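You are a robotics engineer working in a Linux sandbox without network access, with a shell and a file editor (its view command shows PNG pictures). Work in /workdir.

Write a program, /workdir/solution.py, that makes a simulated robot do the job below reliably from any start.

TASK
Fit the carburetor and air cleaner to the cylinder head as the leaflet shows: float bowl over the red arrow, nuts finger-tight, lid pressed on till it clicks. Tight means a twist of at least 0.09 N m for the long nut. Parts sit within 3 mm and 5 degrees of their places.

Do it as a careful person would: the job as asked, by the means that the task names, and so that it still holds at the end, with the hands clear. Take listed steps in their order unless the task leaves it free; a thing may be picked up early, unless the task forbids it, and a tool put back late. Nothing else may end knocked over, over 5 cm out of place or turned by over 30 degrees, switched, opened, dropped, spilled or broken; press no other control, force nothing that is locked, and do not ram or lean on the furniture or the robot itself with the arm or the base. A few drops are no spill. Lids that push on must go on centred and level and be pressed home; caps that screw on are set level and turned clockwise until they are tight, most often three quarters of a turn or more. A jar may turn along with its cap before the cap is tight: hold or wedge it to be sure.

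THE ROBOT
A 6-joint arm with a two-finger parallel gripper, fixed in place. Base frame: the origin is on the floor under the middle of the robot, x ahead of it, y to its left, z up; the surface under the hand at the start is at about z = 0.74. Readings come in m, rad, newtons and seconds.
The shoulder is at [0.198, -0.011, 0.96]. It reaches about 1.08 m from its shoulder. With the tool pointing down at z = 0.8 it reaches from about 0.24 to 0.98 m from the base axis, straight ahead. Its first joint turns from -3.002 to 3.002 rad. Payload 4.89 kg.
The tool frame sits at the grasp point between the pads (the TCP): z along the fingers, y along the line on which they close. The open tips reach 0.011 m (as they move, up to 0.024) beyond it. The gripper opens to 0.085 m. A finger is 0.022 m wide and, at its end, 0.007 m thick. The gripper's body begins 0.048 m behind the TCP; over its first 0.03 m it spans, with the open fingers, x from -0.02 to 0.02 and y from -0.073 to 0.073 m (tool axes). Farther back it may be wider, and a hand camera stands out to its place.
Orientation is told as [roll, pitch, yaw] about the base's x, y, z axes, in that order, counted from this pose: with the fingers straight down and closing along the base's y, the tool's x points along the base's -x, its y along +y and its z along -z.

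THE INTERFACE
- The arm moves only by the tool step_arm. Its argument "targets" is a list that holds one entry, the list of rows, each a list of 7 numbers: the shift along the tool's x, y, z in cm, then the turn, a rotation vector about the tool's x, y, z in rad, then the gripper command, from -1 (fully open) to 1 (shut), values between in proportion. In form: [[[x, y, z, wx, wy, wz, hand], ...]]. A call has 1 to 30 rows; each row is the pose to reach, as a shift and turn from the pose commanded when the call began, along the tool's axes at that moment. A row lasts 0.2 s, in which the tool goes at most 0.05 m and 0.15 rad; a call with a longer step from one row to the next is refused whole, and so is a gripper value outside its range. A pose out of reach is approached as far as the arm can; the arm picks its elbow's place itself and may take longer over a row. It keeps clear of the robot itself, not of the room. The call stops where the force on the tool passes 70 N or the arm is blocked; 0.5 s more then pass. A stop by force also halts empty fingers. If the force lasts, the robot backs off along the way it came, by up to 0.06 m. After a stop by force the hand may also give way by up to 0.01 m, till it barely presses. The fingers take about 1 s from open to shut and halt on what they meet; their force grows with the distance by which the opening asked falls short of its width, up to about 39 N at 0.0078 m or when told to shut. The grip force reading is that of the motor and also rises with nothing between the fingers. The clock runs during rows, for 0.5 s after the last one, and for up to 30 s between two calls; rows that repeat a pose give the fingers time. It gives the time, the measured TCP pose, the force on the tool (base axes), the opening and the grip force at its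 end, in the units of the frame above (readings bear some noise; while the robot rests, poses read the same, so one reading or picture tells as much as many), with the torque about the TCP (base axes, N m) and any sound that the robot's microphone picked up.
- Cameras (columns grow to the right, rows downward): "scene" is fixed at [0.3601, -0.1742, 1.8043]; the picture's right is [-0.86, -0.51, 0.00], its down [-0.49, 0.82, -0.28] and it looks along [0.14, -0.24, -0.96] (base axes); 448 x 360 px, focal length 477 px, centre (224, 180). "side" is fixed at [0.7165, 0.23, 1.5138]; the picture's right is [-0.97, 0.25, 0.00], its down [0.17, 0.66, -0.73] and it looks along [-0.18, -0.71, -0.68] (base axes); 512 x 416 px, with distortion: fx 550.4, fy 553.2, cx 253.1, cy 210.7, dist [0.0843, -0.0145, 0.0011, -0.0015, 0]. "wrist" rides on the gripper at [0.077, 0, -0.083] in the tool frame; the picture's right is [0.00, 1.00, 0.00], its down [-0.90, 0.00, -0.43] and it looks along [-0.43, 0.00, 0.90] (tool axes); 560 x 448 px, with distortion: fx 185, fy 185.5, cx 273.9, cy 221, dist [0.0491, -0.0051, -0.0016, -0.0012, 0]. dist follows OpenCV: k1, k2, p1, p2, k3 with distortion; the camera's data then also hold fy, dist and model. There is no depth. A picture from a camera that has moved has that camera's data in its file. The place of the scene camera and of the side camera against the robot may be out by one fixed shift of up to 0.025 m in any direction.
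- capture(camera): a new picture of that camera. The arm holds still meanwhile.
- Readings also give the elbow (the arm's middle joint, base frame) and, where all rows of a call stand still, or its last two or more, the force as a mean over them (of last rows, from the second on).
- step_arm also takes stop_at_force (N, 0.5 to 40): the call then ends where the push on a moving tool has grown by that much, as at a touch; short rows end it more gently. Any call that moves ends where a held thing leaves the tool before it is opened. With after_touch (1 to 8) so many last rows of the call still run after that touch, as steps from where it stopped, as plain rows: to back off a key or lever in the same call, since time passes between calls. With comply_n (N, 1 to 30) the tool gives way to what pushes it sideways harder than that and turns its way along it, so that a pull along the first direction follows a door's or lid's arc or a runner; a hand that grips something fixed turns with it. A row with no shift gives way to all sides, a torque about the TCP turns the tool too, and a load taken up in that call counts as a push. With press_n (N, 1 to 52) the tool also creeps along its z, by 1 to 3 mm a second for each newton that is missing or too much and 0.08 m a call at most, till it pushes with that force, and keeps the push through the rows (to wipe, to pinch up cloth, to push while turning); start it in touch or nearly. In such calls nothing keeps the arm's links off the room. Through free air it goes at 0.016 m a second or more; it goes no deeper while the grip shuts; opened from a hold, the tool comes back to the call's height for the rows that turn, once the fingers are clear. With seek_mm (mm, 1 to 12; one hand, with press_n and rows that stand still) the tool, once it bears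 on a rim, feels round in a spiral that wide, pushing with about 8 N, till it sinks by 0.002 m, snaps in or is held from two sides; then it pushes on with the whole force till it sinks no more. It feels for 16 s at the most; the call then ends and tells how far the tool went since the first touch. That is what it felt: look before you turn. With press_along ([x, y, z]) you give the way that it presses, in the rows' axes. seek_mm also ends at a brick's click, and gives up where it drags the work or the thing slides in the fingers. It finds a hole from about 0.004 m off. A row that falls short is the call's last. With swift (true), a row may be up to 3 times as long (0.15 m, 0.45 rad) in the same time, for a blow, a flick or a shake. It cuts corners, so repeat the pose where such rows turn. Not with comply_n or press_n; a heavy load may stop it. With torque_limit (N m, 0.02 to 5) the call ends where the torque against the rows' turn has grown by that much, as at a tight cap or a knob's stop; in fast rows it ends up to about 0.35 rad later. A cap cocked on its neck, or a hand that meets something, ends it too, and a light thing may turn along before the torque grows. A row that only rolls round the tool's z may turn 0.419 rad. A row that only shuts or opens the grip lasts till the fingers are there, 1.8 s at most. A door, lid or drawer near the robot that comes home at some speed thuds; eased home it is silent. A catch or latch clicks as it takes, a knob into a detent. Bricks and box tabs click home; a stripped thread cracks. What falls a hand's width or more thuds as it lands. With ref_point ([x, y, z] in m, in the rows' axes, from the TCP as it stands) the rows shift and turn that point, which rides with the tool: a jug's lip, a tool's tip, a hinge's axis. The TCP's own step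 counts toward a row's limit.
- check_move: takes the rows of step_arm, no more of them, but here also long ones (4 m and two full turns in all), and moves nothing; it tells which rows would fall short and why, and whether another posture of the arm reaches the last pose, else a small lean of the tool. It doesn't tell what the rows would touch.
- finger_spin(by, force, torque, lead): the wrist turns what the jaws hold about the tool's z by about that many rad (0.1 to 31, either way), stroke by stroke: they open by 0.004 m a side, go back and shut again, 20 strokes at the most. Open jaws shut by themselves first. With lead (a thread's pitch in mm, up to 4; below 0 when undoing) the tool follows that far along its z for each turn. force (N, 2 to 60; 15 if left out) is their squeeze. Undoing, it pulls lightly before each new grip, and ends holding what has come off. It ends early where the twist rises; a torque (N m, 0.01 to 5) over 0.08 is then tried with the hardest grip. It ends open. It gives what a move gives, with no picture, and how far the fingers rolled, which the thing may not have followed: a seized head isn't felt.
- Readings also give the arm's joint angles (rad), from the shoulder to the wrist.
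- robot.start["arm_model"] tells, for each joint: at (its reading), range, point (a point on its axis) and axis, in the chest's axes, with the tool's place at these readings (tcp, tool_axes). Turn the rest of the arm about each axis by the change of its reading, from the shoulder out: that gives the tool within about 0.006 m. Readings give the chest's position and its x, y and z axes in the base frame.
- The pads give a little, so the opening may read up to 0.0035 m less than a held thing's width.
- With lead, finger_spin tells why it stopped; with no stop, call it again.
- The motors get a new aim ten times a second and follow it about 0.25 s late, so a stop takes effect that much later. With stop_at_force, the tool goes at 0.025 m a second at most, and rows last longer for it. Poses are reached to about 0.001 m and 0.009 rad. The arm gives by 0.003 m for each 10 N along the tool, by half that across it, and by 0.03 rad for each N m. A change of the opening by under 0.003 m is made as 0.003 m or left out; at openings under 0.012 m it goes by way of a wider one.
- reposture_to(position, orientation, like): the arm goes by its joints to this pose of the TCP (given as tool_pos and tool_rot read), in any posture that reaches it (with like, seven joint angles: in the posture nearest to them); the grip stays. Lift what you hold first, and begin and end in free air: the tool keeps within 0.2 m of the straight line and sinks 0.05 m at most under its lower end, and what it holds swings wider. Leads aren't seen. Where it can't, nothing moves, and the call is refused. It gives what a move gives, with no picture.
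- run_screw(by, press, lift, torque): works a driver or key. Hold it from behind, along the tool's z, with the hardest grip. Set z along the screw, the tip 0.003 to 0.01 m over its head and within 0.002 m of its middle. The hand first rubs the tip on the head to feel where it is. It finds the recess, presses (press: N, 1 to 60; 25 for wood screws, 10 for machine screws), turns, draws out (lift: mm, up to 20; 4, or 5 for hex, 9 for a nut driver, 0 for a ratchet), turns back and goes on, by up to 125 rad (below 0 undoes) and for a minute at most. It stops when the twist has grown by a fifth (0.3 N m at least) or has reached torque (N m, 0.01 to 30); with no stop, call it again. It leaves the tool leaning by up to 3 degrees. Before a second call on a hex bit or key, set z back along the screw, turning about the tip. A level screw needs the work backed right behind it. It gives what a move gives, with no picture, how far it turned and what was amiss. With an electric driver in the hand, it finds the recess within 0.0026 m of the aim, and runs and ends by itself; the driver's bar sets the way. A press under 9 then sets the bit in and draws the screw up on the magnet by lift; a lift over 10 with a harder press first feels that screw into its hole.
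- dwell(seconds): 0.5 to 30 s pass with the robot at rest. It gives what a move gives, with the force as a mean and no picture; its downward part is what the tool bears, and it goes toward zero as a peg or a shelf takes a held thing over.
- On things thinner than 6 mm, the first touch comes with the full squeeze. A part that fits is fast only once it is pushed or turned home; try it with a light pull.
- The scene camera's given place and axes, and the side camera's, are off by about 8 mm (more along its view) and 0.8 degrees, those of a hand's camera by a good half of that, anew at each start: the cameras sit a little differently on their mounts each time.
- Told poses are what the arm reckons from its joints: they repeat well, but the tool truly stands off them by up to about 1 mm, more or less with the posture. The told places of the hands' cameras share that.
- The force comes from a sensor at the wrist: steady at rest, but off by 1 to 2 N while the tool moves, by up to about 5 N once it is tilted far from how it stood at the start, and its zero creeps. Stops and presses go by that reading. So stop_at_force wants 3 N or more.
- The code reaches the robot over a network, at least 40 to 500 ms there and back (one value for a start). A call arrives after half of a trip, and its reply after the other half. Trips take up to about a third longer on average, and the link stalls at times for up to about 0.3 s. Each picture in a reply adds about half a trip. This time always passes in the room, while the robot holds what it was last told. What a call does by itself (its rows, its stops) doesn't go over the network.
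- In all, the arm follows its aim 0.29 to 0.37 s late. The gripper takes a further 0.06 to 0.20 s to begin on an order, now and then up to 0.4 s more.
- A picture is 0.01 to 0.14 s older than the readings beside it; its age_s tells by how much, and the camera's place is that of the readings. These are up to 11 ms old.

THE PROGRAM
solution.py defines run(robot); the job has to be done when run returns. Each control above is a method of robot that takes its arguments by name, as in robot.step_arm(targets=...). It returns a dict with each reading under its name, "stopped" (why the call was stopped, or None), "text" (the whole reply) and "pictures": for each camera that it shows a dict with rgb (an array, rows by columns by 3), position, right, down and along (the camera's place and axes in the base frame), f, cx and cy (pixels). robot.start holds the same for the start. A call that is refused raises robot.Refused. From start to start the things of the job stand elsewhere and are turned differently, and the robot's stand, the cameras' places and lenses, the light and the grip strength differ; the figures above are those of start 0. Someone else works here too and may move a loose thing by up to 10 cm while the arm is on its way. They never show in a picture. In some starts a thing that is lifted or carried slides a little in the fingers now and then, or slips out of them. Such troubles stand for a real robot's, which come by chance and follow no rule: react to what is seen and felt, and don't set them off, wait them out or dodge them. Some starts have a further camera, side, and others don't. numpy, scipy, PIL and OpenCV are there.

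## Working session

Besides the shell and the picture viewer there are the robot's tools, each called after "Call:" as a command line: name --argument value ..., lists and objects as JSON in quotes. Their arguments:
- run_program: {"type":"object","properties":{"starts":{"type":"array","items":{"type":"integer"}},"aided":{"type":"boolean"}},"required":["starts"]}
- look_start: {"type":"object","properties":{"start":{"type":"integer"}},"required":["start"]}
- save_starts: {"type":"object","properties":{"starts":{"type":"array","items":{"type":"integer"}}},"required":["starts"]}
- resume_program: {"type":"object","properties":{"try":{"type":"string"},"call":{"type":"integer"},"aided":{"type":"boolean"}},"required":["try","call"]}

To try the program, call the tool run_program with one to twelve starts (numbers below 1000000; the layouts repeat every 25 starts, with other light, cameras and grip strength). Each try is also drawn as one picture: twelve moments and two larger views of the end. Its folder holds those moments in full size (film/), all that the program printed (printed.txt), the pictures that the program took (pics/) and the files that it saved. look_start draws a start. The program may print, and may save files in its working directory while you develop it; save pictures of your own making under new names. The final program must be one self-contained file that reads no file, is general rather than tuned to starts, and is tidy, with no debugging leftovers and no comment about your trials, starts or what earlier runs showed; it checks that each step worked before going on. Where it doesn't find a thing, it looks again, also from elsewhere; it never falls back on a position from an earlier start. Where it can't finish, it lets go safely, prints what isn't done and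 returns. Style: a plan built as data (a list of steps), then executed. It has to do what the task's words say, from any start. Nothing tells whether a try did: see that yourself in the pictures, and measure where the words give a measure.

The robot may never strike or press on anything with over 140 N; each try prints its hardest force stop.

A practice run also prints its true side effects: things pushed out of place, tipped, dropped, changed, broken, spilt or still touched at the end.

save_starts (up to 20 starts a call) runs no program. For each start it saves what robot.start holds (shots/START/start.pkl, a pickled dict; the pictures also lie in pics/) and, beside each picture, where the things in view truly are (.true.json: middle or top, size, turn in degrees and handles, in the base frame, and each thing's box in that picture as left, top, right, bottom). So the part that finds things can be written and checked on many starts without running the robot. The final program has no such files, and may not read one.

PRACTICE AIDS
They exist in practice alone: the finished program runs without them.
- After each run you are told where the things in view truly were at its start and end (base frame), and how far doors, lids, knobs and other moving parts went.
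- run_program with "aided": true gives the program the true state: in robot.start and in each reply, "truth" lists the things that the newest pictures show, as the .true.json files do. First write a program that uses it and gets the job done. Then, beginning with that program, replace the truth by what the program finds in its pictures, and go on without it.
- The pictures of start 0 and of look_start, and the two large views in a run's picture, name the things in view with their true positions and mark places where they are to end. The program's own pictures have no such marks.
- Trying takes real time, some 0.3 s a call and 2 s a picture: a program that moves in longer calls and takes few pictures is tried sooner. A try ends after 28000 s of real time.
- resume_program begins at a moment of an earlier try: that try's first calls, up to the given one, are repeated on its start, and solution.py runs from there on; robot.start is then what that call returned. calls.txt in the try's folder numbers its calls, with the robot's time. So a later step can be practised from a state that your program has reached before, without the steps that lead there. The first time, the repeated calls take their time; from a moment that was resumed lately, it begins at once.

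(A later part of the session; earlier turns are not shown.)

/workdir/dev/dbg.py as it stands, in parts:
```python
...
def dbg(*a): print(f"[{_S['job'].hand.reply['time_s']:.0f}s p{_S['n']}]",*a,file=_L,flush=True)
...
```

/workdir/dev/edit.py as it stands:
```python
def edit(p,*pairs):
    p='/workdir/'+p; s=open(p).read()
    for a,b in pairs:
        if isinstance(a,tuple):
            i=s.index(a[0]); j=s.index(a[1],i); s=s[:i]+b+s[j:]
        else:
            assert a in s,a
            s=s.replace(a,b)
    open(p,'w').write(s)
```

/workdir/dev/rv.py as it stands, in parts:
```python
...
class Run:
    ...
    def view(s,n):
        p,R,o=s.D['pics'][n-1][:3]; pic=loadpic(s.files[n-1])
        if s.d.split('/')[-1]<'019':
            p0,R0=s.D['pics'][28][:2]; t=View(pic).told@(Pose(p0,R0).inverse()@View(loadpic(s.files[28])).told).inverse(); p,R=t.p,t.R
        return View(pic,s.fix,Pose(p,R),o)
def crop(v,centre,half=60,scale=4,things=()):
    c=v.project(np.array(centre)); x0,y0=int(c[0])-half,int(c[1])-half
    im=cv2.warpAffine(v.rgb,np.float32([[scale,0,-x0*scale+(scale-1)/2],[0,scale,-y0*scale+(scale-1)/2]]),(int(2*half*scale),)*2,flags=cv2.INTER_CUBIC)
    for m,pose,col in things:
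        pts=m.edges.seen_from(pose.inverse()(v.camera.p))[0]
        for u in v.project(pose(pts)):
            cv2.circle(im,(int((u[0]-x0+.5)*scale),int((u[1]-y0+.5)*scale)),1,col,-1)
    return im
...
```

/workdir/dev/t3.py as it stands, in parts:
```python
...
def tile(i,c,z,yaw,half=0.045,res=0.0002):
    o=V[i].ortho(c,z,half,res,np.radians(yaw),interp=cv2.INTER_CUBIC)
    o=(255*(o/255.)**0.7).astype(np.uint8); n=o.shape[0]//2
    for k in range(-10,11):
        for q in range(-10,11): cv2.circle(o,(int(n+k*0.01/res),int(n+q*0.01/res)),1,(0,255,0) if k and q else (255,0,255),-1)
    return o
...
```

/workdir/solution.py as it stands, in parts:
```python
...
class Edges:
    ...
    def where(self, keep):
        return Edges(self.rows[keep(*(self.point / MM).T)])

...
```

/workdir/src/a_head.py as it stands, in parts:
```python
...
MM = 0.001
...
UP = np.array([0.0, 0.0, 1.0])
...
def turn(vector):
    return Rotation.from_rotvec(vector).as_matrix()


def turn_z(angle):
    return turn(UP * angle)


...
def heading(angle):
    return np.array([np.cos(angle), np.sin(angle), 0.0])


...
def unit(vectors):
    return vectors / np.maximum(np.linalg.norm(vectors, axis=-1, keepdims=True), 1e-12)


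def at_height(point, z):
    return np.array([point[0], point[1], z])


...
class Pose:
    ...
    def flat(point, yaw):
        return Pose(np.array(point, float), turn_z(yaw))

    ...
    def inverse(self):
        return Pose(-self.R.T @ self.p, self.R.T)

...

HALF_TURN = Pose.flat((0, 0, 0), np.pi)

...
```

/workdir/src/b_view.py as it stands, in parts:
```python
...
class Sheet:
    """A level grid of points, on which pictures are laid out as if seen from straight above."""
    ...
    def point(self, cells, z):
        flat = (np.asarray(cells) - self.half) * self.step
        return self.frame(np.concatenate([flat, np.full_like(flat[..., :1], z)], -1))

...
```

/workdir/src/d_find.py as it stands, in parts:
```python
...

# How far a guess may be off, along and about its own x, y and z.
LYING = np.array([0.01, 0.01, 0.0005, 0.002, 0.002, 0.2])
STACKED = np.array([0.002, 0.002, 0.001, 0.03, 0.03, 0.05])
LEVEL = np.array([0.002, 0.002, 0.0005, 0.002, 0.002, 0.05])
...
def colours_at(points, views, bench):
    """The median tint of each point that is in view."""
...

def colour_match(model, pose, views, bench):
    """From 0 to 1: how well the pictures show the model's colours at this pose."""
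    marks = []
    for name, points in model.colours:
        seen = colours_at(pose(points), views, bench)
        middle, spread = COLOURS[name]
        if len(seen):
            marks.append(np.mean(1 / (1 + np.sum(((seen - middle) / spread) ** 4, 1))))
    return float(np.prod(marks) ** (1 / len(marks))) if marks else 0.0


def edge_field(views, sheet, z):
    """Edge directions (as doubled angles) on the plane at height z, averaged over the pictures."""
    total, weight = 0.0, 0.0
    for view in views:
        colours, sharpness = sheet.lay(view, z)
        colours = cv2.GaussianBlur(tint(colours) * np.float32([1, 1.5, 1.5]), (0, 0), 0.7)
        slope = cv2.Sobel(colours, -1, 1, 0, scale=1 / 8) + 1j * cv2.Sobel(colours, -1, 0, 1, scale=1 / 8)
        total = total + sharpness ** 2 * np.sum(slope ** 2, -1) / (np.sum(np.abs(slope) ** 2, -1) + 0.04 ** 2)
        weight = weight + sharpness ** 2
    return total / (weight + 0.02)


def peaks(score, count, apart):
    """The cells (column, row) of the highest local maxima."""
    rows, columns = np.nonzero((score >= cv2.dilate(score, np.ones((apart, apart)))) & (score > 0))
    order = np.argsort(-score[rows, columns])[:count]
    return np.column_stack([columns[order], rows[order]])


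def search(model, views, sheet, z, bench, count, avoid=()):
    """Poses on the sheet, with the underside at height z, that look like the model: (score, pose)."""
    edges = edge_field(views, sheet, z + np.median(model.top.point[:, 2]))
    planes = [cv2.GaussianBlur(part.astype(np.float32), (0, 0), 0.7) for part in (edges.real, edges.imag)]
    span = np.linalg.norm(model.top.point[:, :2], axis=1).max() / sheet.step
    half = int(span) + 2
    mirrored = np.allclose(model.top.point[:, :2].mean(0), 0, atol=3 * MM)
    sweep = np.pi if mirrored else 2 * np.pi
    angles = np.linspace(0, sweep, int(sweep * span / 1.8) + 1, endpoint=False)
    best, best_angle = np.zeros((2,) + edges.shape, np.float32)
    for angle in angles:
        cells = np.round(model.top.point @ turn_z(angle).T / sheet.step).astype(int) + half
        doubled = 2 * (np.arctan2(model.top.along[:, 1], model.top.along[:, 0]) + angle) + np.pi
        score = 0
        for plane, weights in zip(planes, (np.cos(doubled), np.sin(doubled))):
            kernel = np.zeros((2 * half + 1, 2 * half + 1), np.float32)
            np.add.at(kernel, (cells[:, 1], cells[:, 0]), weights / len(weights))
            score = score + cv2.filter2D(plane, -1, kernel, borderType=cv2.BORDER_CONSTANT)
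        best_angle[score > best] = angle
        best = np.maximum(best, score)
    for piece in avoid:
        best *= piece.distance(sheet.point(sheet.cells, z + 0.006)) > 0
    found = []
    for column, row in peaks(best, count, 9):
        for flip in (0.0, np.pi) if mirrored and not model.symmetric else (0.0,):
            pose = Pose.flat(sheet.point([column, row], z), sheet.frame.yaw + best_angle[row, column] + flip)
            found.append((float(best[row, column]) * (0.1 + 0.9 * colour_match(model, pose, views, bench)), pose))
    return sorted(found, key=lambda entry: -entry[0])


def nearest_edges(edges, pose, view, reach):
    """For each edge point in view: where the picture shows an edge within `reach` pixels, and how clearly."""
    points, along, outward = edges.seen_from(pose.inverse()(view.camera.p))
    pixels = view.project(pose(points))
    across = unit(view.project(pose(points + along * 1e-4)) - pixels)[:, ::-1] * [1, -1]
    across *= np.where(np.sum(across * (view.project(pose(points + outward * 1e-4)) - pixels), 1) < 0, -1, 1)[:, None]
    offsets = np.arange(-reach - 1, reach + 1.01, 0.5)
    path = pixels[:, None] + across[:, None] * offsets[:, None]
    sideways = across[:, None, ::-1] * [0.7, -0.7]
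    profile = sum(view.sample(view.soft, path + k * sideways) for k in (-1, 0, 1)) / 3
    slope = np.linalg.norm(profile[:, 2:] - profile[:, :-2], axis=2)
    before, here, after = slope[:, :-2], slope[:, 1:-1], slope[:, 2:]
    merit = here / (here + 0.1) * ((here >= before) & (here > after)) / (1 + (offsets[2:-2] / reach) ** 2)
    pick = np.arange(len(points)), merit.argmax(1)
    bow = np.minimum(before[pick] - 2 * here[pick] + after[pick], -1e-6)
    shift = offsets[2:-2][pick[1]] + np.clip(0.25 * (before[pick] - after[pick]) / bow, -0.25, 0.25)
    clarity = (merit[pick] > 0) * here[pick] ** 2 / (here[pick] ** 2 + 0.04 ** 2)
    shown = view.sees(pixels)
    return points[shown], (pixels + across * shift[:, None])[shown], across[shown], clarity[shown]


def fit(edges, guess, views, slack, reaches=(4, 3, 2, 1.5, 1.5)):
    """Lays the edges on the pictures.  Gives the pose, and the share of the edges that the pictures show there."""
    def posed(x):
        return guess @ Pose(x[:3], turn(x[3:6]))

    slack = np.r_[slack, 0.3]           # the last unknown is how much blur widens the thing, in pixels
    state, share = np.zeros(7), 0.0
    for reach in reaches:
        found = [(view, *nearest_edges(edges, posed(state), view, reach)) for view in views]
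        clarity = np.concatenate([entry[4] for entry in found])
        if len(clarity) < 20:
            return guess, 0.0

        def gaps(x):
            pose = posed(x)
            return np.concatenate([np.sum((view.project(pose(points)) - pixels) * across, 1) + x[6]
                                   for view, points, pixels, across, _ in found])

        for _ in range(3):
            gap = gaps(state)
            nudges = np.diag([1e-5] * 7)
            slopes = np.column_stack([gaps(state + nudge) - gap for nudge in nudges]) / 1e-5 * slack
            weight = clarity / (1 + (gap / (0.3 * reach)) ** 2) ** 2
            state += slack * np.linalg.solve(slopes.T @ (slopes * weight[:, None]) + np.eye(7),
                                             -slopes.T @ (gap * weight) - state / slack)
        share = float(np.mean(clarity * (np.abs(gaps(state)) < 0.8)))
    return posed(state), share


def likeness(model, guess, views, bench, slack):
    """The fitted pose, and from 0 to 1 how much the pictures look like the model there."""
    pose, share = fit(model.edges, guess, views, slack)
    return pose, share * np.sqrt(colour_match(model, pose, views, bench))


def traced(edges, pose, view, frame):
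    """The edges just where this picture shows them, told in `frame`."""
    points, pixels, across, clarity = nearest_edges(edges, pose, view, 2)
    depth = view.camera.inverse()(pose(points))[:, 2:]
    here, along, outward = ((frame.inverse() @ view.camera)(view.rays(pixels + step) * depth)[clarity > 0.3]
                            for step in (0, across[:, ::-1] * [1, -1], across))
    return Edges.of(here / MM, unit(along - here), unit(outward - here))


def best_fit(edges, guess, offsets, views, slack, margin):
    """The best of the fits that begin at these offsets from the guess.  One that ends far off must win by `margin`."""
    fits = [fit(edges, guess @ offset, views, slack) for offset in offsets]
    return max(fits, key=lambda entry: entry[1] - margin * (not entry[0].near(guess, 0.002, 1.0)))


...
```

View /workdir/v/a.png

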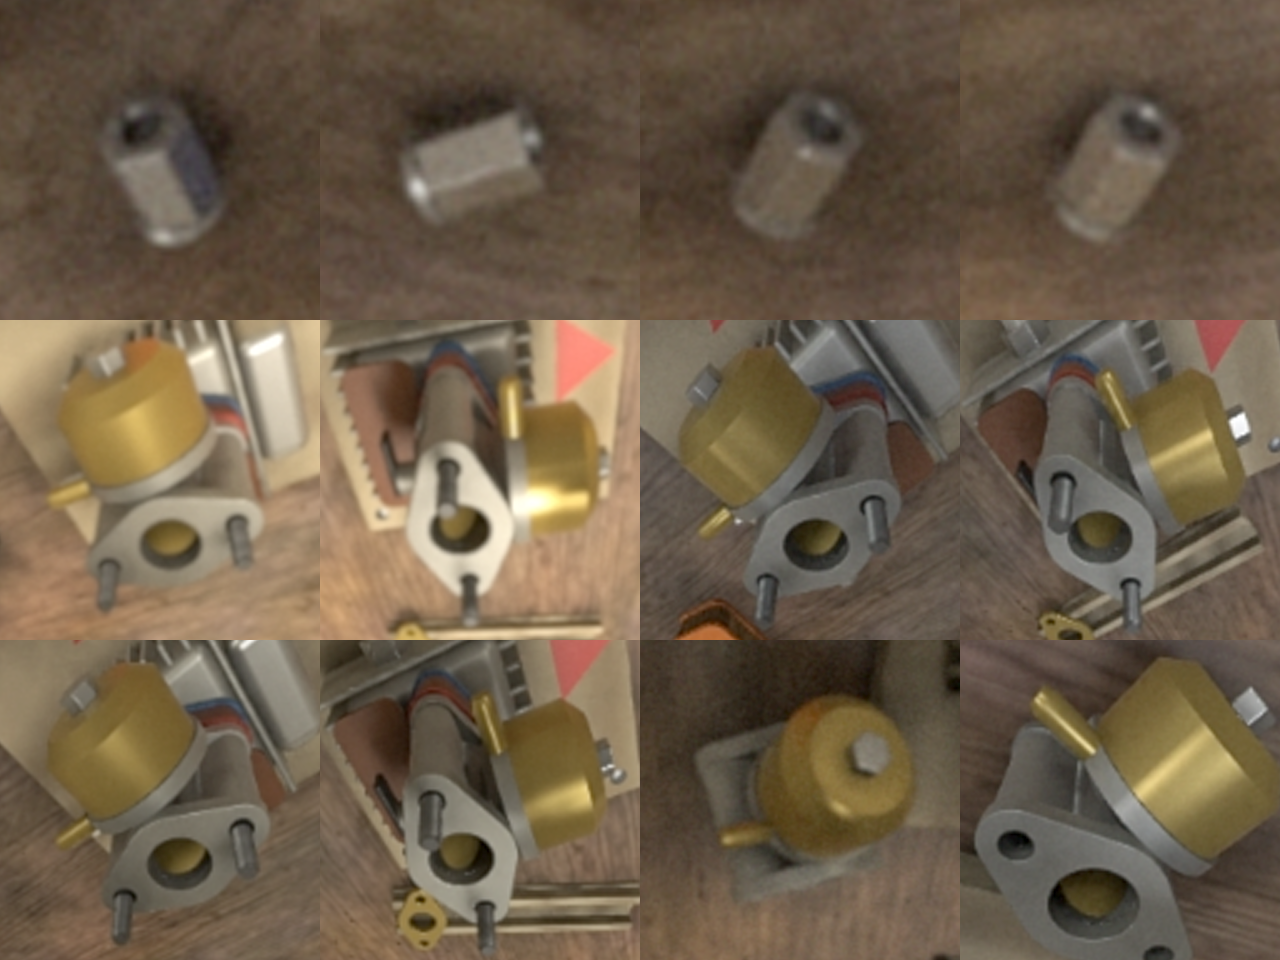

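```bash
cd /workdir && cp -r src src_v1 && cat > src/c_model.py <<'E'
# ---------------------------------------------------------------- edge models

class Edges:
    """Points on the edges of a thing, each with its direction and the normal of its wall.

    half: the point lies in the middle of a thin plate, whose faces are this far off.
    girth: the point lies on the axis of a rod, whose outline is this far to the side.
    solids: the pieces that can hide the points.
    """

    def __init__(self, rows, solids=()):
        self.rows, self.solids = rows, solids
        self.point, self.along, self.normal, self.half = (rows[:, i:i + 3] for i in (0, 3, 6, 9))
        self.girth = rows[:, 12:]

    @staticmethod
    def of(point, along, normal=0.0, thickness=0.0, girth=0.0):
        rows = np.zeros((len(point), 13))
        rows[:, :3], rows[:, 3:6], rows[:, 6:9] = point * MM, along, normal
        rows[:, 11], rows[:, 12] = thickness * MM / 2, girth * MM
        return Edges(rows)

    def __add__(self, other):
        return Edges(np.vstack([self.rows, other.rows]), self.solids + other.solids)

    def at(self, pose):
        turned = [vectors @ pose.R.T for vectors in (self.along, self.normal, self.half)]
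        return Edges(np.hstack([pose(self.point), *turned, self.girth]), self.solids)

    def narrowed(self, share):
        return Edges(self.rows * np.r_[1, share, np.ones(11)])

    def above(self, z):
        return Edges(self.rows[self.point[:, 2] > z * MM], self.solids)

    def hidden(self, points, toward, depth=0.0004):
        return sum((solid.hides(points, toward, depth) for solid in self.solids), np.zeros(len(points))) > 0

    def seen_from(self, eye):
        """Points, directions and outward normals of the edges that show from `eye`."""
        toward = unit(eye - self.point)
        beside = unit(np.cross(self.along, toward)) * np.sign(self.girth)
        points = self.point + beside * np.abs(self.girth)
        to_face = self.half * np.sign(np.sum(self.half * toward, 1, keepdims=True))
        shows = ~self.hidden(points + to_face, toward)
        points = points - to_face * np.sign(np.sum(self.normal * toward, 1, keepdims=True))
        return points[shows], self.along[shows], (self.normal + beside)[shows]


def ring(discs, count):
    """Points round some discs (x, y, radius), and the bearings of their normals; the first one comes twice."""
    angles = np.linspace(0, 2 * np.pi, count + 1)
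    rays, discs = np.column_stack([np.cos(angles), np.sin(angles)]), np.array(discs, float)
    outermost = discs[np.argmax(rays @ discs[:, :2].T + discs[:, 2], 1)]
    points = outermost[:, :2] + rays * outermost[:, 2:]
    return np.vstack([points[:-1], points[:1]]), angles


def outline(discs, z, thickness=0.0, hole=False):
    """The level outline round some discs, or of a hole of that shape."""
    points, angles = ring(discs, 360)
    run = np.r_[0, np.cumsum(np.linalg.norm(np.diff(points, axis=0), axis=1))]
    marks = np.linspace(0, run[-1], 4 * round(run[-1] / np.clip(run[-1] / 110, 1, 4) / 4), endpoint=False)
    x, y, angle = (np.interp(marks, run, values) for values in (*points.T, angles))
    normal = np.column_stack([np.cos(angle), np.sin(angle), 0 * x]) * (-1 if hole else 1)
    return Edges.of(np.column_stack([x, y, 0 * x + z]), np.cross(UP, normal), normal, thickness)


def rod(x, y, radius, low, high):
    axis = np.linspace([x, y, low], [x, y, high], round((high - low) / 1.6) + 1)
    return Edges.of(axis, UP, girth=radius) + Edges.of(axis, UP, girth=-radius)


def corners(length, width, radius, y=0.0):
    return [(i * (length / 2 - radius), y + j * (width / 2 - radius), radius) for i in (-1, 1) for j in (-1, 1)]


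@dataclass
class Patch:
    """Points on a surface of one colour."""
    colour: str
    points: np.ndarray
    normals: np.ndarray


def patch(colour, z, *places):
    return Patch(colour, MM * np.array([(x, y, z) for x, y in places]), np.tile(UP, (len(places), 1)))


class Solid:
    """A convex piece of a part: the outline round some discs, drawn up from `low` to `high` in `frame`.

    holes: discs that go right through.  rims: the heights at which its outline shows as an edge.
    """

    def __init__(self, colour, discs, low, high, holes=(), rims=None, frame=ORIGIN):
        points = ring(discs, 24)[0]
        walls = unit(np.diff(points, axis=0)) @ [[0, -1, 0], [1, 0, 0]]
        corner = np.array([(x, y, z) for z in (low, high) for x, y in points[:-1]])
        self.corners = frame(MM * corner)
        self.normals = np.vstack([walls, UP, -UP]) @ frame.R.T
        self.limits = (self.corners @ self.normals.T).max(0)

        thin = high - low <= 4
        levels = [((low + high) / 2, high - low)] if thin else [(z, 0) for z in ((low, high) if rims is None else rims)]
        edges = [outline(shape, z, thickness, shape is not discs)
                 for z, thickness in levels for shape in [discs] + [[hole] for hole in holes]]
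        edges += [rod(*disc, low + 1.5, high - 1.5) for disc in discs if high - low > 9]
        self.edges = Edges(sum(edges[1:], edges[0]).at(frame).rows, (self,))

        grid = np.array(list(product(*np.linspace(points.min(0), points.max(0), 11).T)))
        inside = np.all(grid @ walls[:, :2].T < np.sum(points[:-1] * walls[:, :2], 1) - 1.5, 1)
        for x, y, radius in holes:
            inside &= np.hypot(*(grid - (x, y)).T) > radius + 1.5
        side = outline(discs, 0)
        spots = [(x, y, z, *normal) for x, y in grid[inside] for z, normal in ((low, -UP), (high, UP))]
        spots += [(x, y, z, *normal) for (x, y, _), normal in zip(side.point[::2] / MM, side.normal[::2])
                  for z in np.linspace(low, high, 5)[1:-1] if high - low > 9]
        self.patch = Patch(colour, frame(MM * np.array(spots)[:, :3]), np.array(spots)[:, 3:] @ frame.R.T)

    def hides(self, points, toward, depth):
        """Whether the rays from the points pass through the piece by more than `depth`."""
        rate = toward @ self.normals.T
        reach = (self.limits - depth - points @ self.normals.T) / np.where(rate == 0, 1e-12, rate)
        return np.maximum(np.where(rate < 0, reach, 0).max(-1), 0) < np.where(rate >= 0, reach, np.inf).min(-1)


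@dataclass
class Block:
    """A box that the hand must keep out of."""
    pose: Pose
    half: np.ndarray

    def at(self, pose):
        return Block(pose @ self.pose, self.half)

    def distance(self, points):
        beyond = np.abs((points - self.pose.p) @ self.pose.R) - self.half
        return np.linalg.norm(np.maximum(beyond, 0), axis=-1) + np.minimum(beyond.max(-1), 0)

    def points(self):
        return self.pose(self.half * np.array(list(product((-1, 0, 1), repeat=3))))


def block(length, width, height, x=0.0, y=0.0, z=0.0, lean=0.0):
    foot = Pose(MM * np.array([x, y, z]), turn([-lean, 0, 0]))
    return Block(foot @ Pose.flat(UP * height * MM / 2, 0), MM * np.array([length, width, height]) / 2)


@dataclass
class Pinch:
    """A way to hold a part that lies right side up: the line on which the fingers close, and where they touch."""
    across: float               # degrees from the part's x
    width: float
    touch: tuple
    floor: float                # the fingers reach down to this height
    cost: float = 0.0           # how much less sure it is than the best one
    fits: bool = True           # else it only serves to bring the part to a better place


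@dataclass(eq=False)
class Model:
    name: str
    edges: Edges
    bulk: list                  # blocks that hold it
    pinches: list = ()
    handles: list = ()          # (axis, width, middle): where it can be gripped however it lies
    tumbles: list = ()          # (roll, pitch) in degrees: how it may lie after a fall
    patches: list = ()
    symmetric: bool = True      # the same after half a turn
    rest: float = 0.0           # height of its underside over the bench at the start
    squeeze: float = 0.004      # how far under its width the fingers are told to go
    soft: bool = False          # it squashes between them

    def __post_init__(self):
        self.patches = self.patches or [solid.patch for solid in self.edges.solids]
        self.points = np.vstack([piece.points() for piece in self.bulk])
        self.corners = np.vstack([solid.corners for solid in self.edges.solids] or [self.points])

    def lying(self, roll, pitch):
        """Its pose, so turned, on a level surface and over its origin."""
        axes = turn(np.radians([0, pitch, 0])) @ turn(np.radians([roll, 0, 0]))
        return Pose(-at_height(axes @ self.bulk[0].pose.p, (self.corners @ axes[2]).min()), axes)


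def made_of(*solids):
    return sum((solid.edges for solid in solids[1:]), solids[0].edges)


# Colours as (brightness, red over green, blue over green), in logs against the bench's own colour:
# the middle of the range and its half width.
COLOURS = {
    "blue": ((0.2, -0.56, 0.5), (0.9, 0.3, 0.3)),
    "red": ((0.05, 0.58, -0.02), (0.8, 0.3, 0.2)),
    "brass": ((0.3, -0.04, -0.38), (1.0, 0.15, 0.22)),
    "brown": ((-0.2, 0.22, -0.1), (0.9, 0.22, 0.24)),
    "metal": ((0.4, -0.17, 0.12), (0.9, 0.11, 0.14)),
    "mirror": ((0.5, -0.12, 0.08), (1.1, 0.18, 0.2)),
    "grey": ((0.05, -0.18, 0.17), (0.65, 0.1, 0.1)),
    "black": ((-0.55, -0.15, 0.15), (0.65, 0.1, 0.11)),
    "orange": ((0.1, 0.47, -0.54), (0.7, 0.25, 0.3)),
    "yellow": ((0.3, -0.05, -0.65), (0.7, 0.14, 0.3)),
    "beige": ((0.4, -0.08, -0.08), (0.6, 0.1, 0.13)),
    "paper": ((0.8, -0.13, 0.05), (0.5, 0.1, 0.15)),
}

X, Y, Z = np.eye(3)
STUD_X = 21.5
STUD_TIP_Z = 152.0
PORT_Z = 64.0
HOLES = [(0, 0, 10), (STUD_X, 0, 3.6), (-STUD_X, 0, 3.6)]
LEANING = [(15, 0), (30, 0), (0, 9), (0, 18)]
BOWL = Pose(MM * 26 * UP, turn([np.pi / 2, 0, 0]))
NUT_LYING = Pose(MM * np.array([9, 0, 7.2]), turn([0, -np.radians(93), 0]) @ turn_z(np.pi / 2))
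NUT_ON_HEAD = Pose(MM * 18 * UP, turn([np.pi, 0, 0]))


def diamond(margin=0.0):
    return [(0, 0, 16.9 + margin), (STUD_X, 0, 7.9 + margin), (-STUD_X, 0, 7.9 + margin)]


def side_pinches(width, z, floor):
    return [Pinch(90, width, (x, 0, z), floor, 0.01 * abs(x)) for x in (0, -20, 20, -38, 38)]


def side_handles(width, z):
    return [(Y, width, (x, 0, z)) for x in (0, -38, 38)]


def flat_part(name, colour, thickness, margin):
    length, width = 58.8 + 2 * margin, 33.8 + 2 * margin
    return Model(
        name, made_of(Solid(colour, diamond(margin), 0, thickness, HOLES)), [block(length, width, thickness)],
        [Pinch(0, length, (0, 0, thickness / 2), thickness - 7), Pinch(90, width, (0, 0, thickness - 0.2), 0.3, 1.0)],
        [(X, length, (0, 0, thickness)), (Y, width, (0, 0, thickness))], LEANING + [(0, 30)], rest=0.014)


def hollow_part(name, colour, length, width, radius, height, wall, floor):
    """A box with rounded corners that is open underneath."""
    inner_rim = outline(corners(length - 2 * wall, width - 2 * wall, radius - wall), 0, hole=True)
    return Model(
        name, made_of(Solid(colour, corners(length, width, radius), 0, height)) + inner_rim,
        [block(length, width, height)], side_pinches(width, (floor + height) / 2 + 2, floor),
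        side_handles(width, height / 2) + [(Z, height, (0, y * (width / 2 - 2), height / 2)) for y in (-1, 1)],
        LEANING + [(90, 0), (180, 0), (0, 90)])


PORT_GASKET = flat_part("port gasket", "blue", 1.5, 1.3)
CARB_GASKET = flat_part("carburetor gasket", "red", 1.5, 1.3)
SPACER = flat_part("spacer plate", "brass", 4.0, 0.0)
INSULATOR = Model(
    "insulator block",
    made_of(Solid("brown", diamond(), 0, 14, HOLES), Solid("brown", corners(60, 28, 5.5, y=27), 0, 3)),
    [block(58.8, 33.8, 14), block(60, 28, 3, y=27)],
    [Pinch(0, 58.8, (0, 0, 11), 3.5)] + [Pinch(across, 33.8, (0, 0, 11), 4.5, 0.3) for across in (66, 90, 114)],
    [(X, 58.8, (0, 0, 7)), (X, 60, (0, 30, 1.5))] + [(Z, 14, (x, 0, 7)) for x in (-18, 18)],
    [(roll, 0) for roll in (20, -20, 90, -80, 160, 180, -160)] + [(0, pitch) for pitch in (18, -18, 90, -90)],
    symmetric=False)
CARBURETOR = Model(
    "carburetor",
    made_of(Solid("metal", diamond(), 47, 52, HOLES), Solid("metal", diamond(), 0, 5, HOLES),
            Solid("metal", [(0, 0, 14), (STUD_X, 0, 7.4), (-STUD_X, 0, 7.4)], 5, 47, rims=()),
            Solid("brass", [(0, 0, 21.2)], 22.5, 39, frame=BOWL),
            Solid("brass", [(0, 0, 15)], 39, 45, rims=(45,), frame=BOWL)),
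    [block(58.8, 44, 52, y=5), block(46, 32, 48, y=-33)],
    [Pinch(0, 58.8, (0, 0, 48), 36), Pinch(0, 42.4, (0, -35, 26), 17, fits=False)],
    [(X, 58.8, (0, 0, z)) for z in (10, 26, 42)] + [(Z, 52, (x, 0, 26)) for x in (-20, 20)]
    + [(heading(angle)[[0, 2, 1]], 42.4, (0, -31, 26)) for angle in np.arange(6) * np.pi / 6],
    [(roll, 0) for roll in range(30, 360, 30)] + list(product(range(0, 360, 60), (-55, 55))) + [(0, 90), (0, -90)],
    symmetric=False, squeeze=0.008)
BASE = Model(
    "air cleaner base",
    made_of(Solid("grey", corners(124, 60, 14), 0, 4, HOLES))
    + outline(corners(116.5, 52.3, 11.2), 12) + outline(corners(111.5, 47.3, 8.8), 12, hole=True),
    [block(124, 60, 4)] + [piece for i in (-1, 1) for piece in (block(116, 3, 12, y=25 * i), block(3, 52, 12, x=57 * i))],
    side_pinches(60, 3.5, 0.8), side_handles(60, 6), LEANING + [(180, 0), (162, 0), (180, 10)])
FILTER = hollow_part("pleated filter", "orange", 109.5, 45.4, 9.5, 28, 7, 12)
FOAM = Model(
    "foam pad", made_of(Solid("yellow", corners(108, 44, 9.5), 0, 9)), [block(108, 44, 9)],
    side_pinches(44, 7.3, 1.6), side_handles(44, 6), LEANING, squeeze=0.011, soft=True)
LID = hollow_part("air cleaner lid", "black", 124.3, 60, 14.5, 43, 2.5, 20)
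NUT = Model(        # drawn standing on its flange, then laid on its side with the flange toward +x
    "long nut",
    made_of(Solid("mirror", [(*6.7 * heading(angle)[:2], 0.1) for angle in np.arange(6) * np.pi / 3], 1.4, 18,
                  [(0, 0, 2.9)], (18,), NUT_LYING),
            Solid("mirror", [(0, 0, 7.2)], 0, 1.4, [(0, 0, 2.9)], frame=NUT_LYING)),
    [block(18, 14, 14)],
    [Pinch(90, 13.8, (-4, 0, 6.5), 1.3), Pinch(0, 18.2, (0, 0, 6.5), 1.3, fits=False)]
    + [Pinch(across, 15, (0, 0, 6.5), 1.3, 0.3, fits=False) for across in (75, 105)],
    [(Y, 14, (0, 0, 7)), (X, 18.2, (0, 0, 7))], [(0, 93), (0, -87)], symmetric=False, squeeze=0.008)
HEAD = Model(
    "cylinder head",
    sum([outline([(x, y, 4)], 18.5) for x in (-67.2, 67.2) for y in (-64.8, 57)]
        + [rod(x, 0, 2.8, PORT_Z + 6, STUD_TIP_Z - 3) + outline([(x, 0, 2.6)], STUD_TIP_Z) for x in (-STUD_X, STUD_X)]
        + [outline([(0, -73.3, 0.1), (-18.7, -46.3, 0.1), (18.7, -46.3, 0.1)], 18), outline(HOLES[:1], PORT_Z, hole=True)],
        outline(corners(155.5, 143.4, 0.5, y=-4.4), 18)),
    [block(156, 144, 18, y=-4), block(68, 82, PORT_Z, y=6), block(24, 52, 58, x=-44, y=7), block(44, 18, 56, x=54, y=12)]
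    + [block(6, 6, STUD_TIP_Z, x=x) for x in (-STUD_X, STUD_X)],
    patches=[patch("red", 18, (0, -60), (-6, -53), (6, -53)),
             patch("beige", 18, (-40, -62), (40, -62), (-55, -45), (55, -45), (-55, 60), (55, 60))], symmetric=False)
LEAFLET = Model(
    "leaflet", Edges.of(np.linspace([-210, 0, 0], [210, 0, 0], 105), X, -Y),
    [block(424, 20, 300, y=8, lean=0.47), block(424, 70, 265, y=160)],
    patches=[patch("paper", 2 * y, *[(x, y) for x in (-195, -120, 0, 30, 195)]) for y in (5, 20)], symmetric=False)
STAND = block(36, 66, 12.8, z=-14)

E
python3 - <<'E'
exec(open('/workdir/dev/edit.py').read())
edit('src/a_head.py',("HALF_TURN = Pose.flat","ORIGIN = Pose.flat((0, 0, 0), 0)\nHALF_TURN = Pose.flat"))
edit('src/c_model.py',("""        self.edges = Edges(sum(edges[1:], edges[0]).at(frame).rows, (self,))""","""        self.edges = sum(edges, Edges(np.zeros((0, 13)), (self,))).at(frame)"""))
edit('src/d_find.py',
("# How far a guess may be off, along and about its own x, y and z.","# How far a guess may be off, along and about x, y and z."),
("STACKED = ","LOOSE = np.array([0.01, 0.01, 0.008, 0.15, 0.15, 0.2])\nSTACKED = "),
(('def colour_match(','def edge_field'),'''def colour_match(model, pose, views, bench):
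    """From 0 to 1: how well the pictures show the model's colours on what faces up at this pose."""
    marks, hues = {}, {}
    for surface in model.patches:
        points = surface.points[surface.normals @ pose.R[2] > 0.6]
        seen = colours_at(pose(points[~model.edges.hidden(points, pose.R[2])]), views, bench)
        if len(seen) > 2:
            middle, spread = COLOURS[surface.colour]
            off_hue = np.median(seen, 0)[1:] - hues.setdefault(surface.colour, np.median(seen, 0)[1:])
            marks.setdefault(surface.colour, []).extend(
                1 / (1 + np.sum(((seen - middle) / spread) ** 4, 1) + (np.linalg.norm(off_hue) / 0.1) ** 4))
    return float(np.prod([np.mean(mark) for mark in marks.values()]) ** (1 / len(marks))) if marks else 0.0


'''),
(('def search(','def nearest_edges'),'''def layers(model, lie):
    """The level edges that show from above when the model lies so, in the fullest bands of height."""
    up = lie.R[2]
    points, along, _ = model.edges.seen_from(10 * up)
    keep = np.abs(along @ up) < 0.7
    for aside in (*lie.R[:2], *-lie.R[:2]):
        keep &= ~model.edges.hidden(points, unit(up + 0.4 * aside), 0.0015)
    points, along = lie(points[keep]), along[keep] @ lie.R.T
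    found, total = [], len(points)
    while len(found) < 4 and len(points) > 0.12 * total:
        near = np.abs(points[:, 2] - points[:, 2:]) < 0.004
        band = near[near.sum(1).argmax()]
        found.append((points[band], np.arctan2(along[band, 1], along[band, 0])))
        points, along = points[~band], along[~band]
    return found


def search(model, lie, views, sheet, z, bench, count, avoid=()):
    """Poses on the sheet at which the model, lying so on a surface at height z, is like the pictures: (score, pose)."""
    bands = layers(model, lie)
    total = sum(len(points) for points, _ in bands)
    span = max(np.linalg.norm(points[:, :2], axis=1).max() for points, _ in bands) / sheet.step
    half = int(span) + 2
    fields = [edge_field(views, sheet, z + points[:, 2].mean()) for points, _ in bands]
    planes = [[cv2.GaussianBlur(part.astype(np.float32), (0, 0), 0.7) for part in (field.real, field.imag)]
              for field in fields]
    sweep = np.pi if model.symmetric and abs(lie.R[2, 2]) > 0.999 else 2 * np.pi
    best, best_angle = np.zeros((2,) + fields[0].shape, np.float32)
    for angle in np.linspace(0, sweep, int(sweep * span / 1.8) + 1, endpoint=False):
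        score = 0
        for (points, directions), pair in zip(bands, planes):
            cells = np.round(points @ turn_z(angle).T / sheet.step).astype(int) + half
            for plane, wave in zip(pair, (np.cos, np.sin)):
                kernel = np.zeros((2 * half + 1, 2 * half + 1), np.float32)
                np.add.at(kernel, (cells[:, 1], cells[:, 0]), -wave(2 * (directions + angle)) / total)
                score = score + cv2.filter2D(plane, -1, kernel, borderType=cv2.BORDER_CONSTANT)
        best_angle[score > best] = angle
        best = np.maximum(best, score)
    for piece in avoid:
        best *= piece.distance(sheet.point(sheet.cells, z + 0.006)) > 0
    found = []
    for (column, row), flip in product(peaks(best, count, 9), (0.0, np.pi)[:2 - model.symmetric]):
        pose = Pose.flat(sheet.point([column, row], z), sheet.frame.yaw + best_angle[row, column] + flip) @ lie
        found.append((float(best[row, column]) * (0.1 + 0.9 * colour_match(model, pose, views, bench)), pose))
    return sorted(found, key=lambda entry: -entry[0])


'''),
(('def fit(edges','    slack = np.r_'),'''def fit(edges, guess, views, slack, axes=np.eye(3)):
    """Lays the edges on the pictures.  Gives the pose, and the share of the edges that the pictures show there."""
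    def posed(x):
        return Pose(guess.p + axes @ x[:3], turn(axes @ x[3:6]) @ guess.R)

'''),
("for reach in reaches:","for reach in (4, 3, 2, 1.5, 1.5):"),
("def best_fit(edges, guess, offsets, views, slack, margin):","def best_fit(edges, guess, offsets, views, slack, margin, axes=np.eye(3)):"),
("fit(edges, guess @ offset, views, slack) for","fit(edges, guess @ offset, views, slack, axes) for"))
edit('dev/rv.py',("pts=m.edges.seen_from","pts=m.edges.seen_from"))
E
python3 - <<'E'
exec(open('/workdir/dev/rv.py').read())
import re
for m in (PORT_GASKET,INSULATOR,CARBURETOR,BASE,FILTER,FOAM,LID,NUT,HEAD,LEAFLET): print(m.name,len(m.edges.point),[len(p.points) for p in m.patches],[(len(p),round(p[:,2].mean()*1000)) for p,_ in layers(m,ORIGIN)])
ims=[]
for d in ('029_start5','028_start0'):
    r=Run('/workdir/runs/'+d); L=open(r.d+'/dbg.txt').read()
    n=int(re.search(r'p(\d+)\]   SEATED carburetor \(',L).group(1)); vs=[r.view(k) for k in (n-1,n)]
    t=time.time(); p,l=likeness(CARBURETOR,r.head@Pose.flat((0,0,.081),0),vs,r.bench,STACKED); print(l,time.time()-t)
    for v in vs: ims.append(crop(v,r.head(MM*np.array([0,-8,107])),60,3.5,[(CARBURETOR,p,(0,255,0))]))
for d,ns,m,c in (('030_start2',(28,29,30),CARBURETOR,(709,214,779)),('030_start4',(18,19,20),INSULATOR,(730,404,747)),('030_start4',(43,44,45),FILTER,(871,-347,754)),('030_start4',(53,54,55),LID,(792,-165,761)),('030_start2',(52,53,54),NUT,(627,-275,749))):
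    r=Run('/workdir/runs/'+d); vs=[r.view(k) for k in ns]; t=time.time(); res=[]
    for a in [(0,0)]+list(m.tumbles):
        S=search(m,m.lying(*a),vs,Sheet(np.array(c)*MM,.15,.15,.001 if m is NUT else .002),r.z,r.bench,8)
        res+=[(likeness(m,p,vs,r.bench,LOOSE)[::-1],sc,a) for sc,p in S[:2]]
    res.sort(key=lambda e:-e[0][0]); print(m.name,round(time.time()-t),[(round(l,2),round(sc,2),a,round(np.degrees(p.tilt))) for (l,p),sc,a in res[:6]])
    p=res[0][0][1]; h=24 if m is NUT else 60 if m in (CARBURETOR,INSULATOR) else 84
    ims.append(crop(vs[0],p(m.bulk[0].pose.p),h,210/h,[(m,p,(0,255,0))]))
grid(ims,3)
E
```

```text
port gasket 224 [56] [(224, 1)]
insulator block 608 [232, 162] [(224, 14), (86, 3)]
carburetor 1376 [64, 64, 282, 300, 122] [(224, 52), (179, 46)]
air cleaner base 444 [152] [(224, 12), (130, 4)]
pleated filter 472 [330] [(112, 28)]
foam pad 216 [162] [(108, 9)]
air cleaner lid 544 [330] [(112, 43)]
long nut 232 [68, 32] [(97, 10)]
cylinder head 644 [3, 6] [(348, 18), (64, 64)]
leaflet 105 [5, 5] [(105, 0)]Traceback (most recent call last):
  File "<stdin>", line 8, in <module>
  File "all", line 738, in likeness
  File "all", line 610, in colour_match
  File "all", line 601, in colours_at
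  File "all", line 188, in sample
ValueError: cannot reshape array of size 0 into shape (0,newaxis,2)
```

```bash
cd /workdir && python3 - <<'E'
exec(open('/workdir/dev/edit.py').read())
edit('src/d_find.py',("""        seen = colours_at(pose(points[~model.edges.hidden(points, pose.R[2])]), views, bench)
""","""        points = points[~model.edges.hidden(points, pose.R[2])]
        seen = colours_at(pose(points), views, bench) if len(points) else []
"""))
E
cat > dev/t12.py <<'E'
exec(open('/workdir/dev/rv.py').read())
import re
ims=[]
for d in ('029_start5','028_start0'):
    r=Run('/workdir/runs/'+d); L=open(r.d+'/dbg.txt').read()
    n=int(re.search(r'p(\d+)\]   SEATED carburetor \(',L).group(1)); vs=[r.view(k) for k in (n-1,n)]
    t=time.time(); p,l=likeness(CARBURETOR,r.head@Pose.flat((0,0,.081),0),vs,r.bench,STACKED); print(l,time.time()-t)
    for v in vs: ims.append(crop(v,r.head(MM*np.array([0,-8,107])),60,3.5,[(CARBURETOR,p,(0,255,0))]))
for d,ns,m,c in (('030_start2',(28,29,30),CARBURETOR,(709,214,779)),('030_start4',(18,19,20),INSULATOR,(730,404,747)),('030_start4',(43,44,45),FILTER,(871,-347,754)),('030_start4',(53,54,55),LID,(792,-165,761)),('030_start2',(52,53,54),NUT,(627,-275,749))):
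    r=Run('/workdir/runs/'+d); vs=[r.view(k) for k in ns]; t=time.time(); res=[]
    for a in [(0,0)]+list(m.tumbles):
        S=search(m,m.lying(*a),vs,Sheet(np.array(c)*MM,.15,.15,.001 if m is NUT else .002),r.z,r.bench,8)
        res+=[(likeness(m,p,vs,r.bench,LOOSE)[::-1],sc,a) for sc,p in S[:2]]
    res.sort(key=lambda e:-e[0][0]); print(m.name,round(time.time()-t),[(round(float(l),2),round(sc,2),a,round(np.degrees(p.tilt))) for (l,p),sc,a in res[:6]])
    p=res[0][0][1]; h=24 if m is NUT else 60 if m in (CARBURETOR,INSULATOR) else 84
    ims.append(crop(vs[0],p(m.bulk[0].pose.p),h,210/h,[(m,p,(0,255,0))]))
grid(ims,3)
E
python3 dev/t12.py
```

```text
0.4897429303525889 0.05160188674926758
0.6104374505411957 0.051697731018066406
carburetor 24 [(0.18, 0.37, (120, 0), 120), (0.18, 0.29, (60, 0), 61), (0.17, 0.37, (60, 0), 60), (0.17, 0.29, (120, 0), 119), (0.16, 0.24, (300, 0), 60), (0.16, 0.18, (240, 55), 106)]
insulator block 7 [(0.6, 0.38, (180, 0), 180), (0.6, 0.36, (-160, 0), 179), (0.59, 0.38, (0, 0), 1), (0.51, 0.35, (160, 0), 162), (0.47, 0.36, (20, 0), 18), (0.44, 0.33, (0, -18), 12)]
pleated filter 4 [(0.71, 0.59, (180, 0), 180), (0.7, 0.62, (0, 0), 0), (0.43, 0.52, (0, 9), 9), (0.43, 0.57, (15, 0), 12), (0.3, 0.46, (30, 0), 30), (0.29, 0.4, (0, 18), 18)]
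air cleaner lid 6 [(0.57, 0.6, (180, 0), 180), (0.53, 0.58, (0, 0), 1), (0.32, 0.49, (15, 0), 16), (0.31, 0.43, (0, 9), 9), (0.29, 0.31, (30, 0), 29), (0.25, 0.35, (90, 0), 90)]
long nut 1 [(0.71, 0.74, (0, 93), 94), (0.71, 0.74, (0, 93), 92), (0.62, 0.79, (0, -87), 85), (0.61, 0.53, (0, 0), 7), (0.61, 0.79, (0, -87), 91), (0.46, 0.53, (0, 0), 8)]
```

View /workdir/v/a.png

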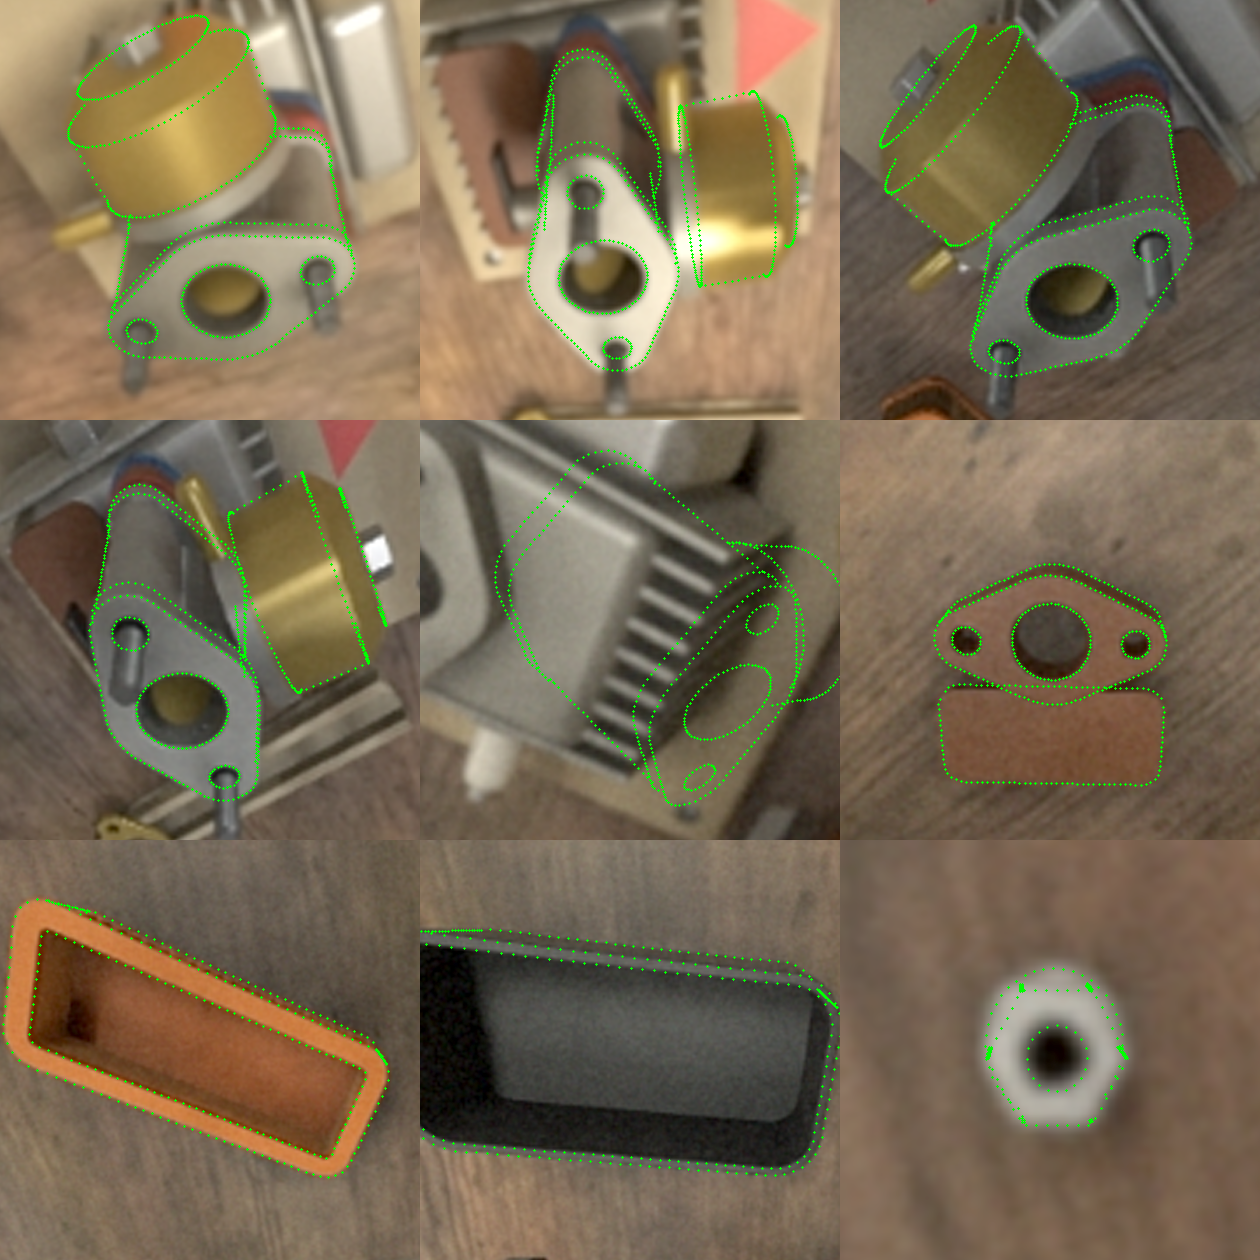

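```bash
cd /workdir && python3 - <<'E'
exec(open('/workdir/dev/edit.py').read())
edit('src/d_find.py',
(('def likeness(','def traced'),'''@dataclass
class Sighting:
    pose: Pose
    like: float                 # from 0 to 1: how much the pictures look like the model there
    weight: float               # grows with the edges that this explains, too


def sighting(model, guess, views, bench, slack):
    pose, share = fit(model.edges, guess, views, slack)
    like = share * np.sqrt(colour_match(model, pose, views, bench))
    shown = sum(len(model.edges.seen_from(pose.inverse()(view.camera.p))[0]) for view in views)
    return Sighting(pose, like, like * np.sqrt(shown))


'''))
E
cat > dev/t12.py <<'E'
exec(open('/workdir/dev/rv.py').read())
ims=[]
for d,ns,m,c in (('030_start2',(29,31,32),CARBURETOR,(709,214,779)),('030_start4',(19,21,22),INSULATOR,(730,404,747)),('030_start2',(19,21,22),INSULATOR,(729,518,747)),('030_start4',(44,46,47),FILTER,(871,-347,754)),('030_start4',(54,56,57),LID,(792,-165,761)),('030_start2',(53,55,56),NUT,(627,-275,749)),('030_start2',(39,41,42),BASE,(472,-2,746)),('030_start4',(66,68,69),NUT,(720,-65,749)),('029_start8',(68,69,70),BASE,(507,303,756)),('029_start6',(137,138,139),LID,(941,98,770)),('029_start7',(77,78,79),NUT,(502,-889,747)),('029_start5',(66,67,68),NUT,(565,61,747))):
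    r=Run('/workdir/runs/'+d); vs=[r.view(k) for k in ns]; t=time.time(); res=[]
    for a in [(0,0)]+list(m.tumbles):
        S=search(m,m.lying(*a),vs,Sheet(np.array(c)*MM,.15,.15,.001 if m is NUT else .002),r.z,r.bench,8,[b.at(r.head) for b in HEAD.bulk])
        res+=[(sighting(m,p,vs,r.bench,LOOSE),sc,a) for sc,p in S[:2]]
    res.sort(key=lambda e:-e[0].weight); print(m.name,round(time.time()-t),'col %.2f'%colour_match(m,res[0][0].pose,vs,r.bench),' '.join(f"| {s.weight:.1f} {s.like:.2f} {sc:.2f} {a} t{np.degrees(s.pose.tilt):.0f} y{np.degrees(s.pose.yaw):.0f}" for s,sc,a in res[:5]))
    p=res[0][0].pose; h=24 if m is NUT else 60 if m in (CARBURETOR,INSULATOR) else 100
    ims.append(crop(vs[1],p(m.bulk[0].pose.p),h,150/h,[(m,p,(0,255,0))]))
grid(ims,4)
E
python3 dev/t12.py
```

```text
carburetor 26 col 0.62 | 7.2 0.17 0.15 (330, 0) t30 y9 | 6.9 0.15 0.16 (180, 55) t124 y105 | 6.6 0.15 0.22 (240, 0) t119 y-172 | 6.4 0.15 0.21 (0, 90) t89 y-88 | 6.3 0.14 0.22 (300, 0) t60 y15
insulator block 7 col 0.38 | 15.2 0.44 0.27 (180, 0) t179 y47 | 14.3 0.43 0.23 (0, 0) t1 y-133 | 12.4 0.37 0.20 (0, 0) t1 y47 | 11.8 0.35 0.24 (180, 0) t179 y-133 | 10.8 0.32 0.20 (0, -18) t12 y-135
insulator block 8 col 0.72 | 18.6 0.56 0.47 (0, 0) t2 y-142 | 17.2 0.50 0.40 (-160, 0) t168 y36 | 16.9 0.51 0.34 (0, -18) t6 y-142 | 16.4 0.49 0.35 (160, 0) t170 y38 | 16.4 0.49 0.41 (180, 0) t176 y37
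pleated filter 4 col 0.61 | 18.3 0.64 0.57 (180, 0) t180 y150 | 13.8 0.62 0.60 (0, 0) t0 y150 | 8.7 0.36 0.55 (15, 0) t14 y150 | 6.1 0.25 0.48 (30, 0) t29 y-29 | 4.9 0.22 0.36 (0, 18) t18 y148
air cleaner lid 6 col 0.22 | 10.0 0.34 0.26 (180, 0) t180 y178 | 7.9 0.34 0.25 (0, 0) t0 y177 | 5.9 0.22 0.28 (90, 0) t90 y-0 | 4.8 0.20 0.24 (15, 0) t16 y-3 | 4.8 0.18 0.19 (90, 0) t91 y-0
long nut 1 col 0.96 | 15.1 0.68 0.72 (0, 93) t93 y-114 | 15.0 0.68 0.73 (0, 93) t92 y94 | 13.5 0.62 0.53 (0, 0) t7 y-152 | 9.9 0.48 0.76 (0, -87) t81 y-115 | 9.6 0.44 0.53 (0, 0) t3 y28
air cleaner base 7 col 0.98 | 24.6 0.67 0.73 (0, 0) t0 y152 | 17.3 0.67 0.76 (180, 0) t178 y152 | 16.6 0.46 0.63 (0, 9) t7 y152 | 15.8 0.43 0.66 (15, 0) t13 y-28 | 12.8 0.50 0.58 (180, 10) t174 y151
long nut 1 col 0.99 | 15.7 0.71 0.53 (0, 0) t22 y32 | 13.8 0.63 0.53 (0, 0) t22 y-146 | 9.1 0.41 0.22 (0, 93) t89 y167 | 9.0 0.40 0.22 (0, 93) t97 y175 | 8.0 0.40 0.21 (0, -87) t84 y53
air cleaner base 7 col 0.99 | 23.3 0.64 0.67 (15, 0) t11 y-106 | 21.9 0.60 0.58 (30, 0) t25 y-106 | 21.2 0.58 0.71 (0, 9) t6 y-107 | 18.5 0.51 0.61 (0, 18) t15 y-105 | 18.2 0.71 0.74 (180, 10) t168 y-106
air cleaner lid 6 col 0.97 | 23.4 0.74 0.68 (90, 0) t90 y91 | 11.4 0.36 0.26 (90, 0) t90 y91 | 11.1 0.45 0.62 (15, 0) t17 y-88 | 10.1 0.45 0.51 (30, 0) t32 y-86 | 9.2 0.30 0.51 (180, 0) t177 y93
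long nut 1 col 0.89 | 13.5 0.61 0.37 (0, 0) t2 y-88 | 12.5 0.58 0.37 (0, 0) t9 y93 | 3.6 0.17 0.12 (0, -87) t85 y-129 | 3.6 0.16 0.12 (0, 93) t96 y151 | 3.4 0.16 0.13 (0, -87) t89 y49
long nut 1 col 0.96 | 9.6 0.44 0.57 (0, 0) t1 y-127 | 9.5 0.43 0.57 (0, 0) t10 y51 | 6.5 0.30 0.27 (0, -87) t86 y1 | 6.1 0.28 0.27 (0, -87) t84 y-143 | 5.1 0.23 0.28 (0, 93) t95 y-149
```

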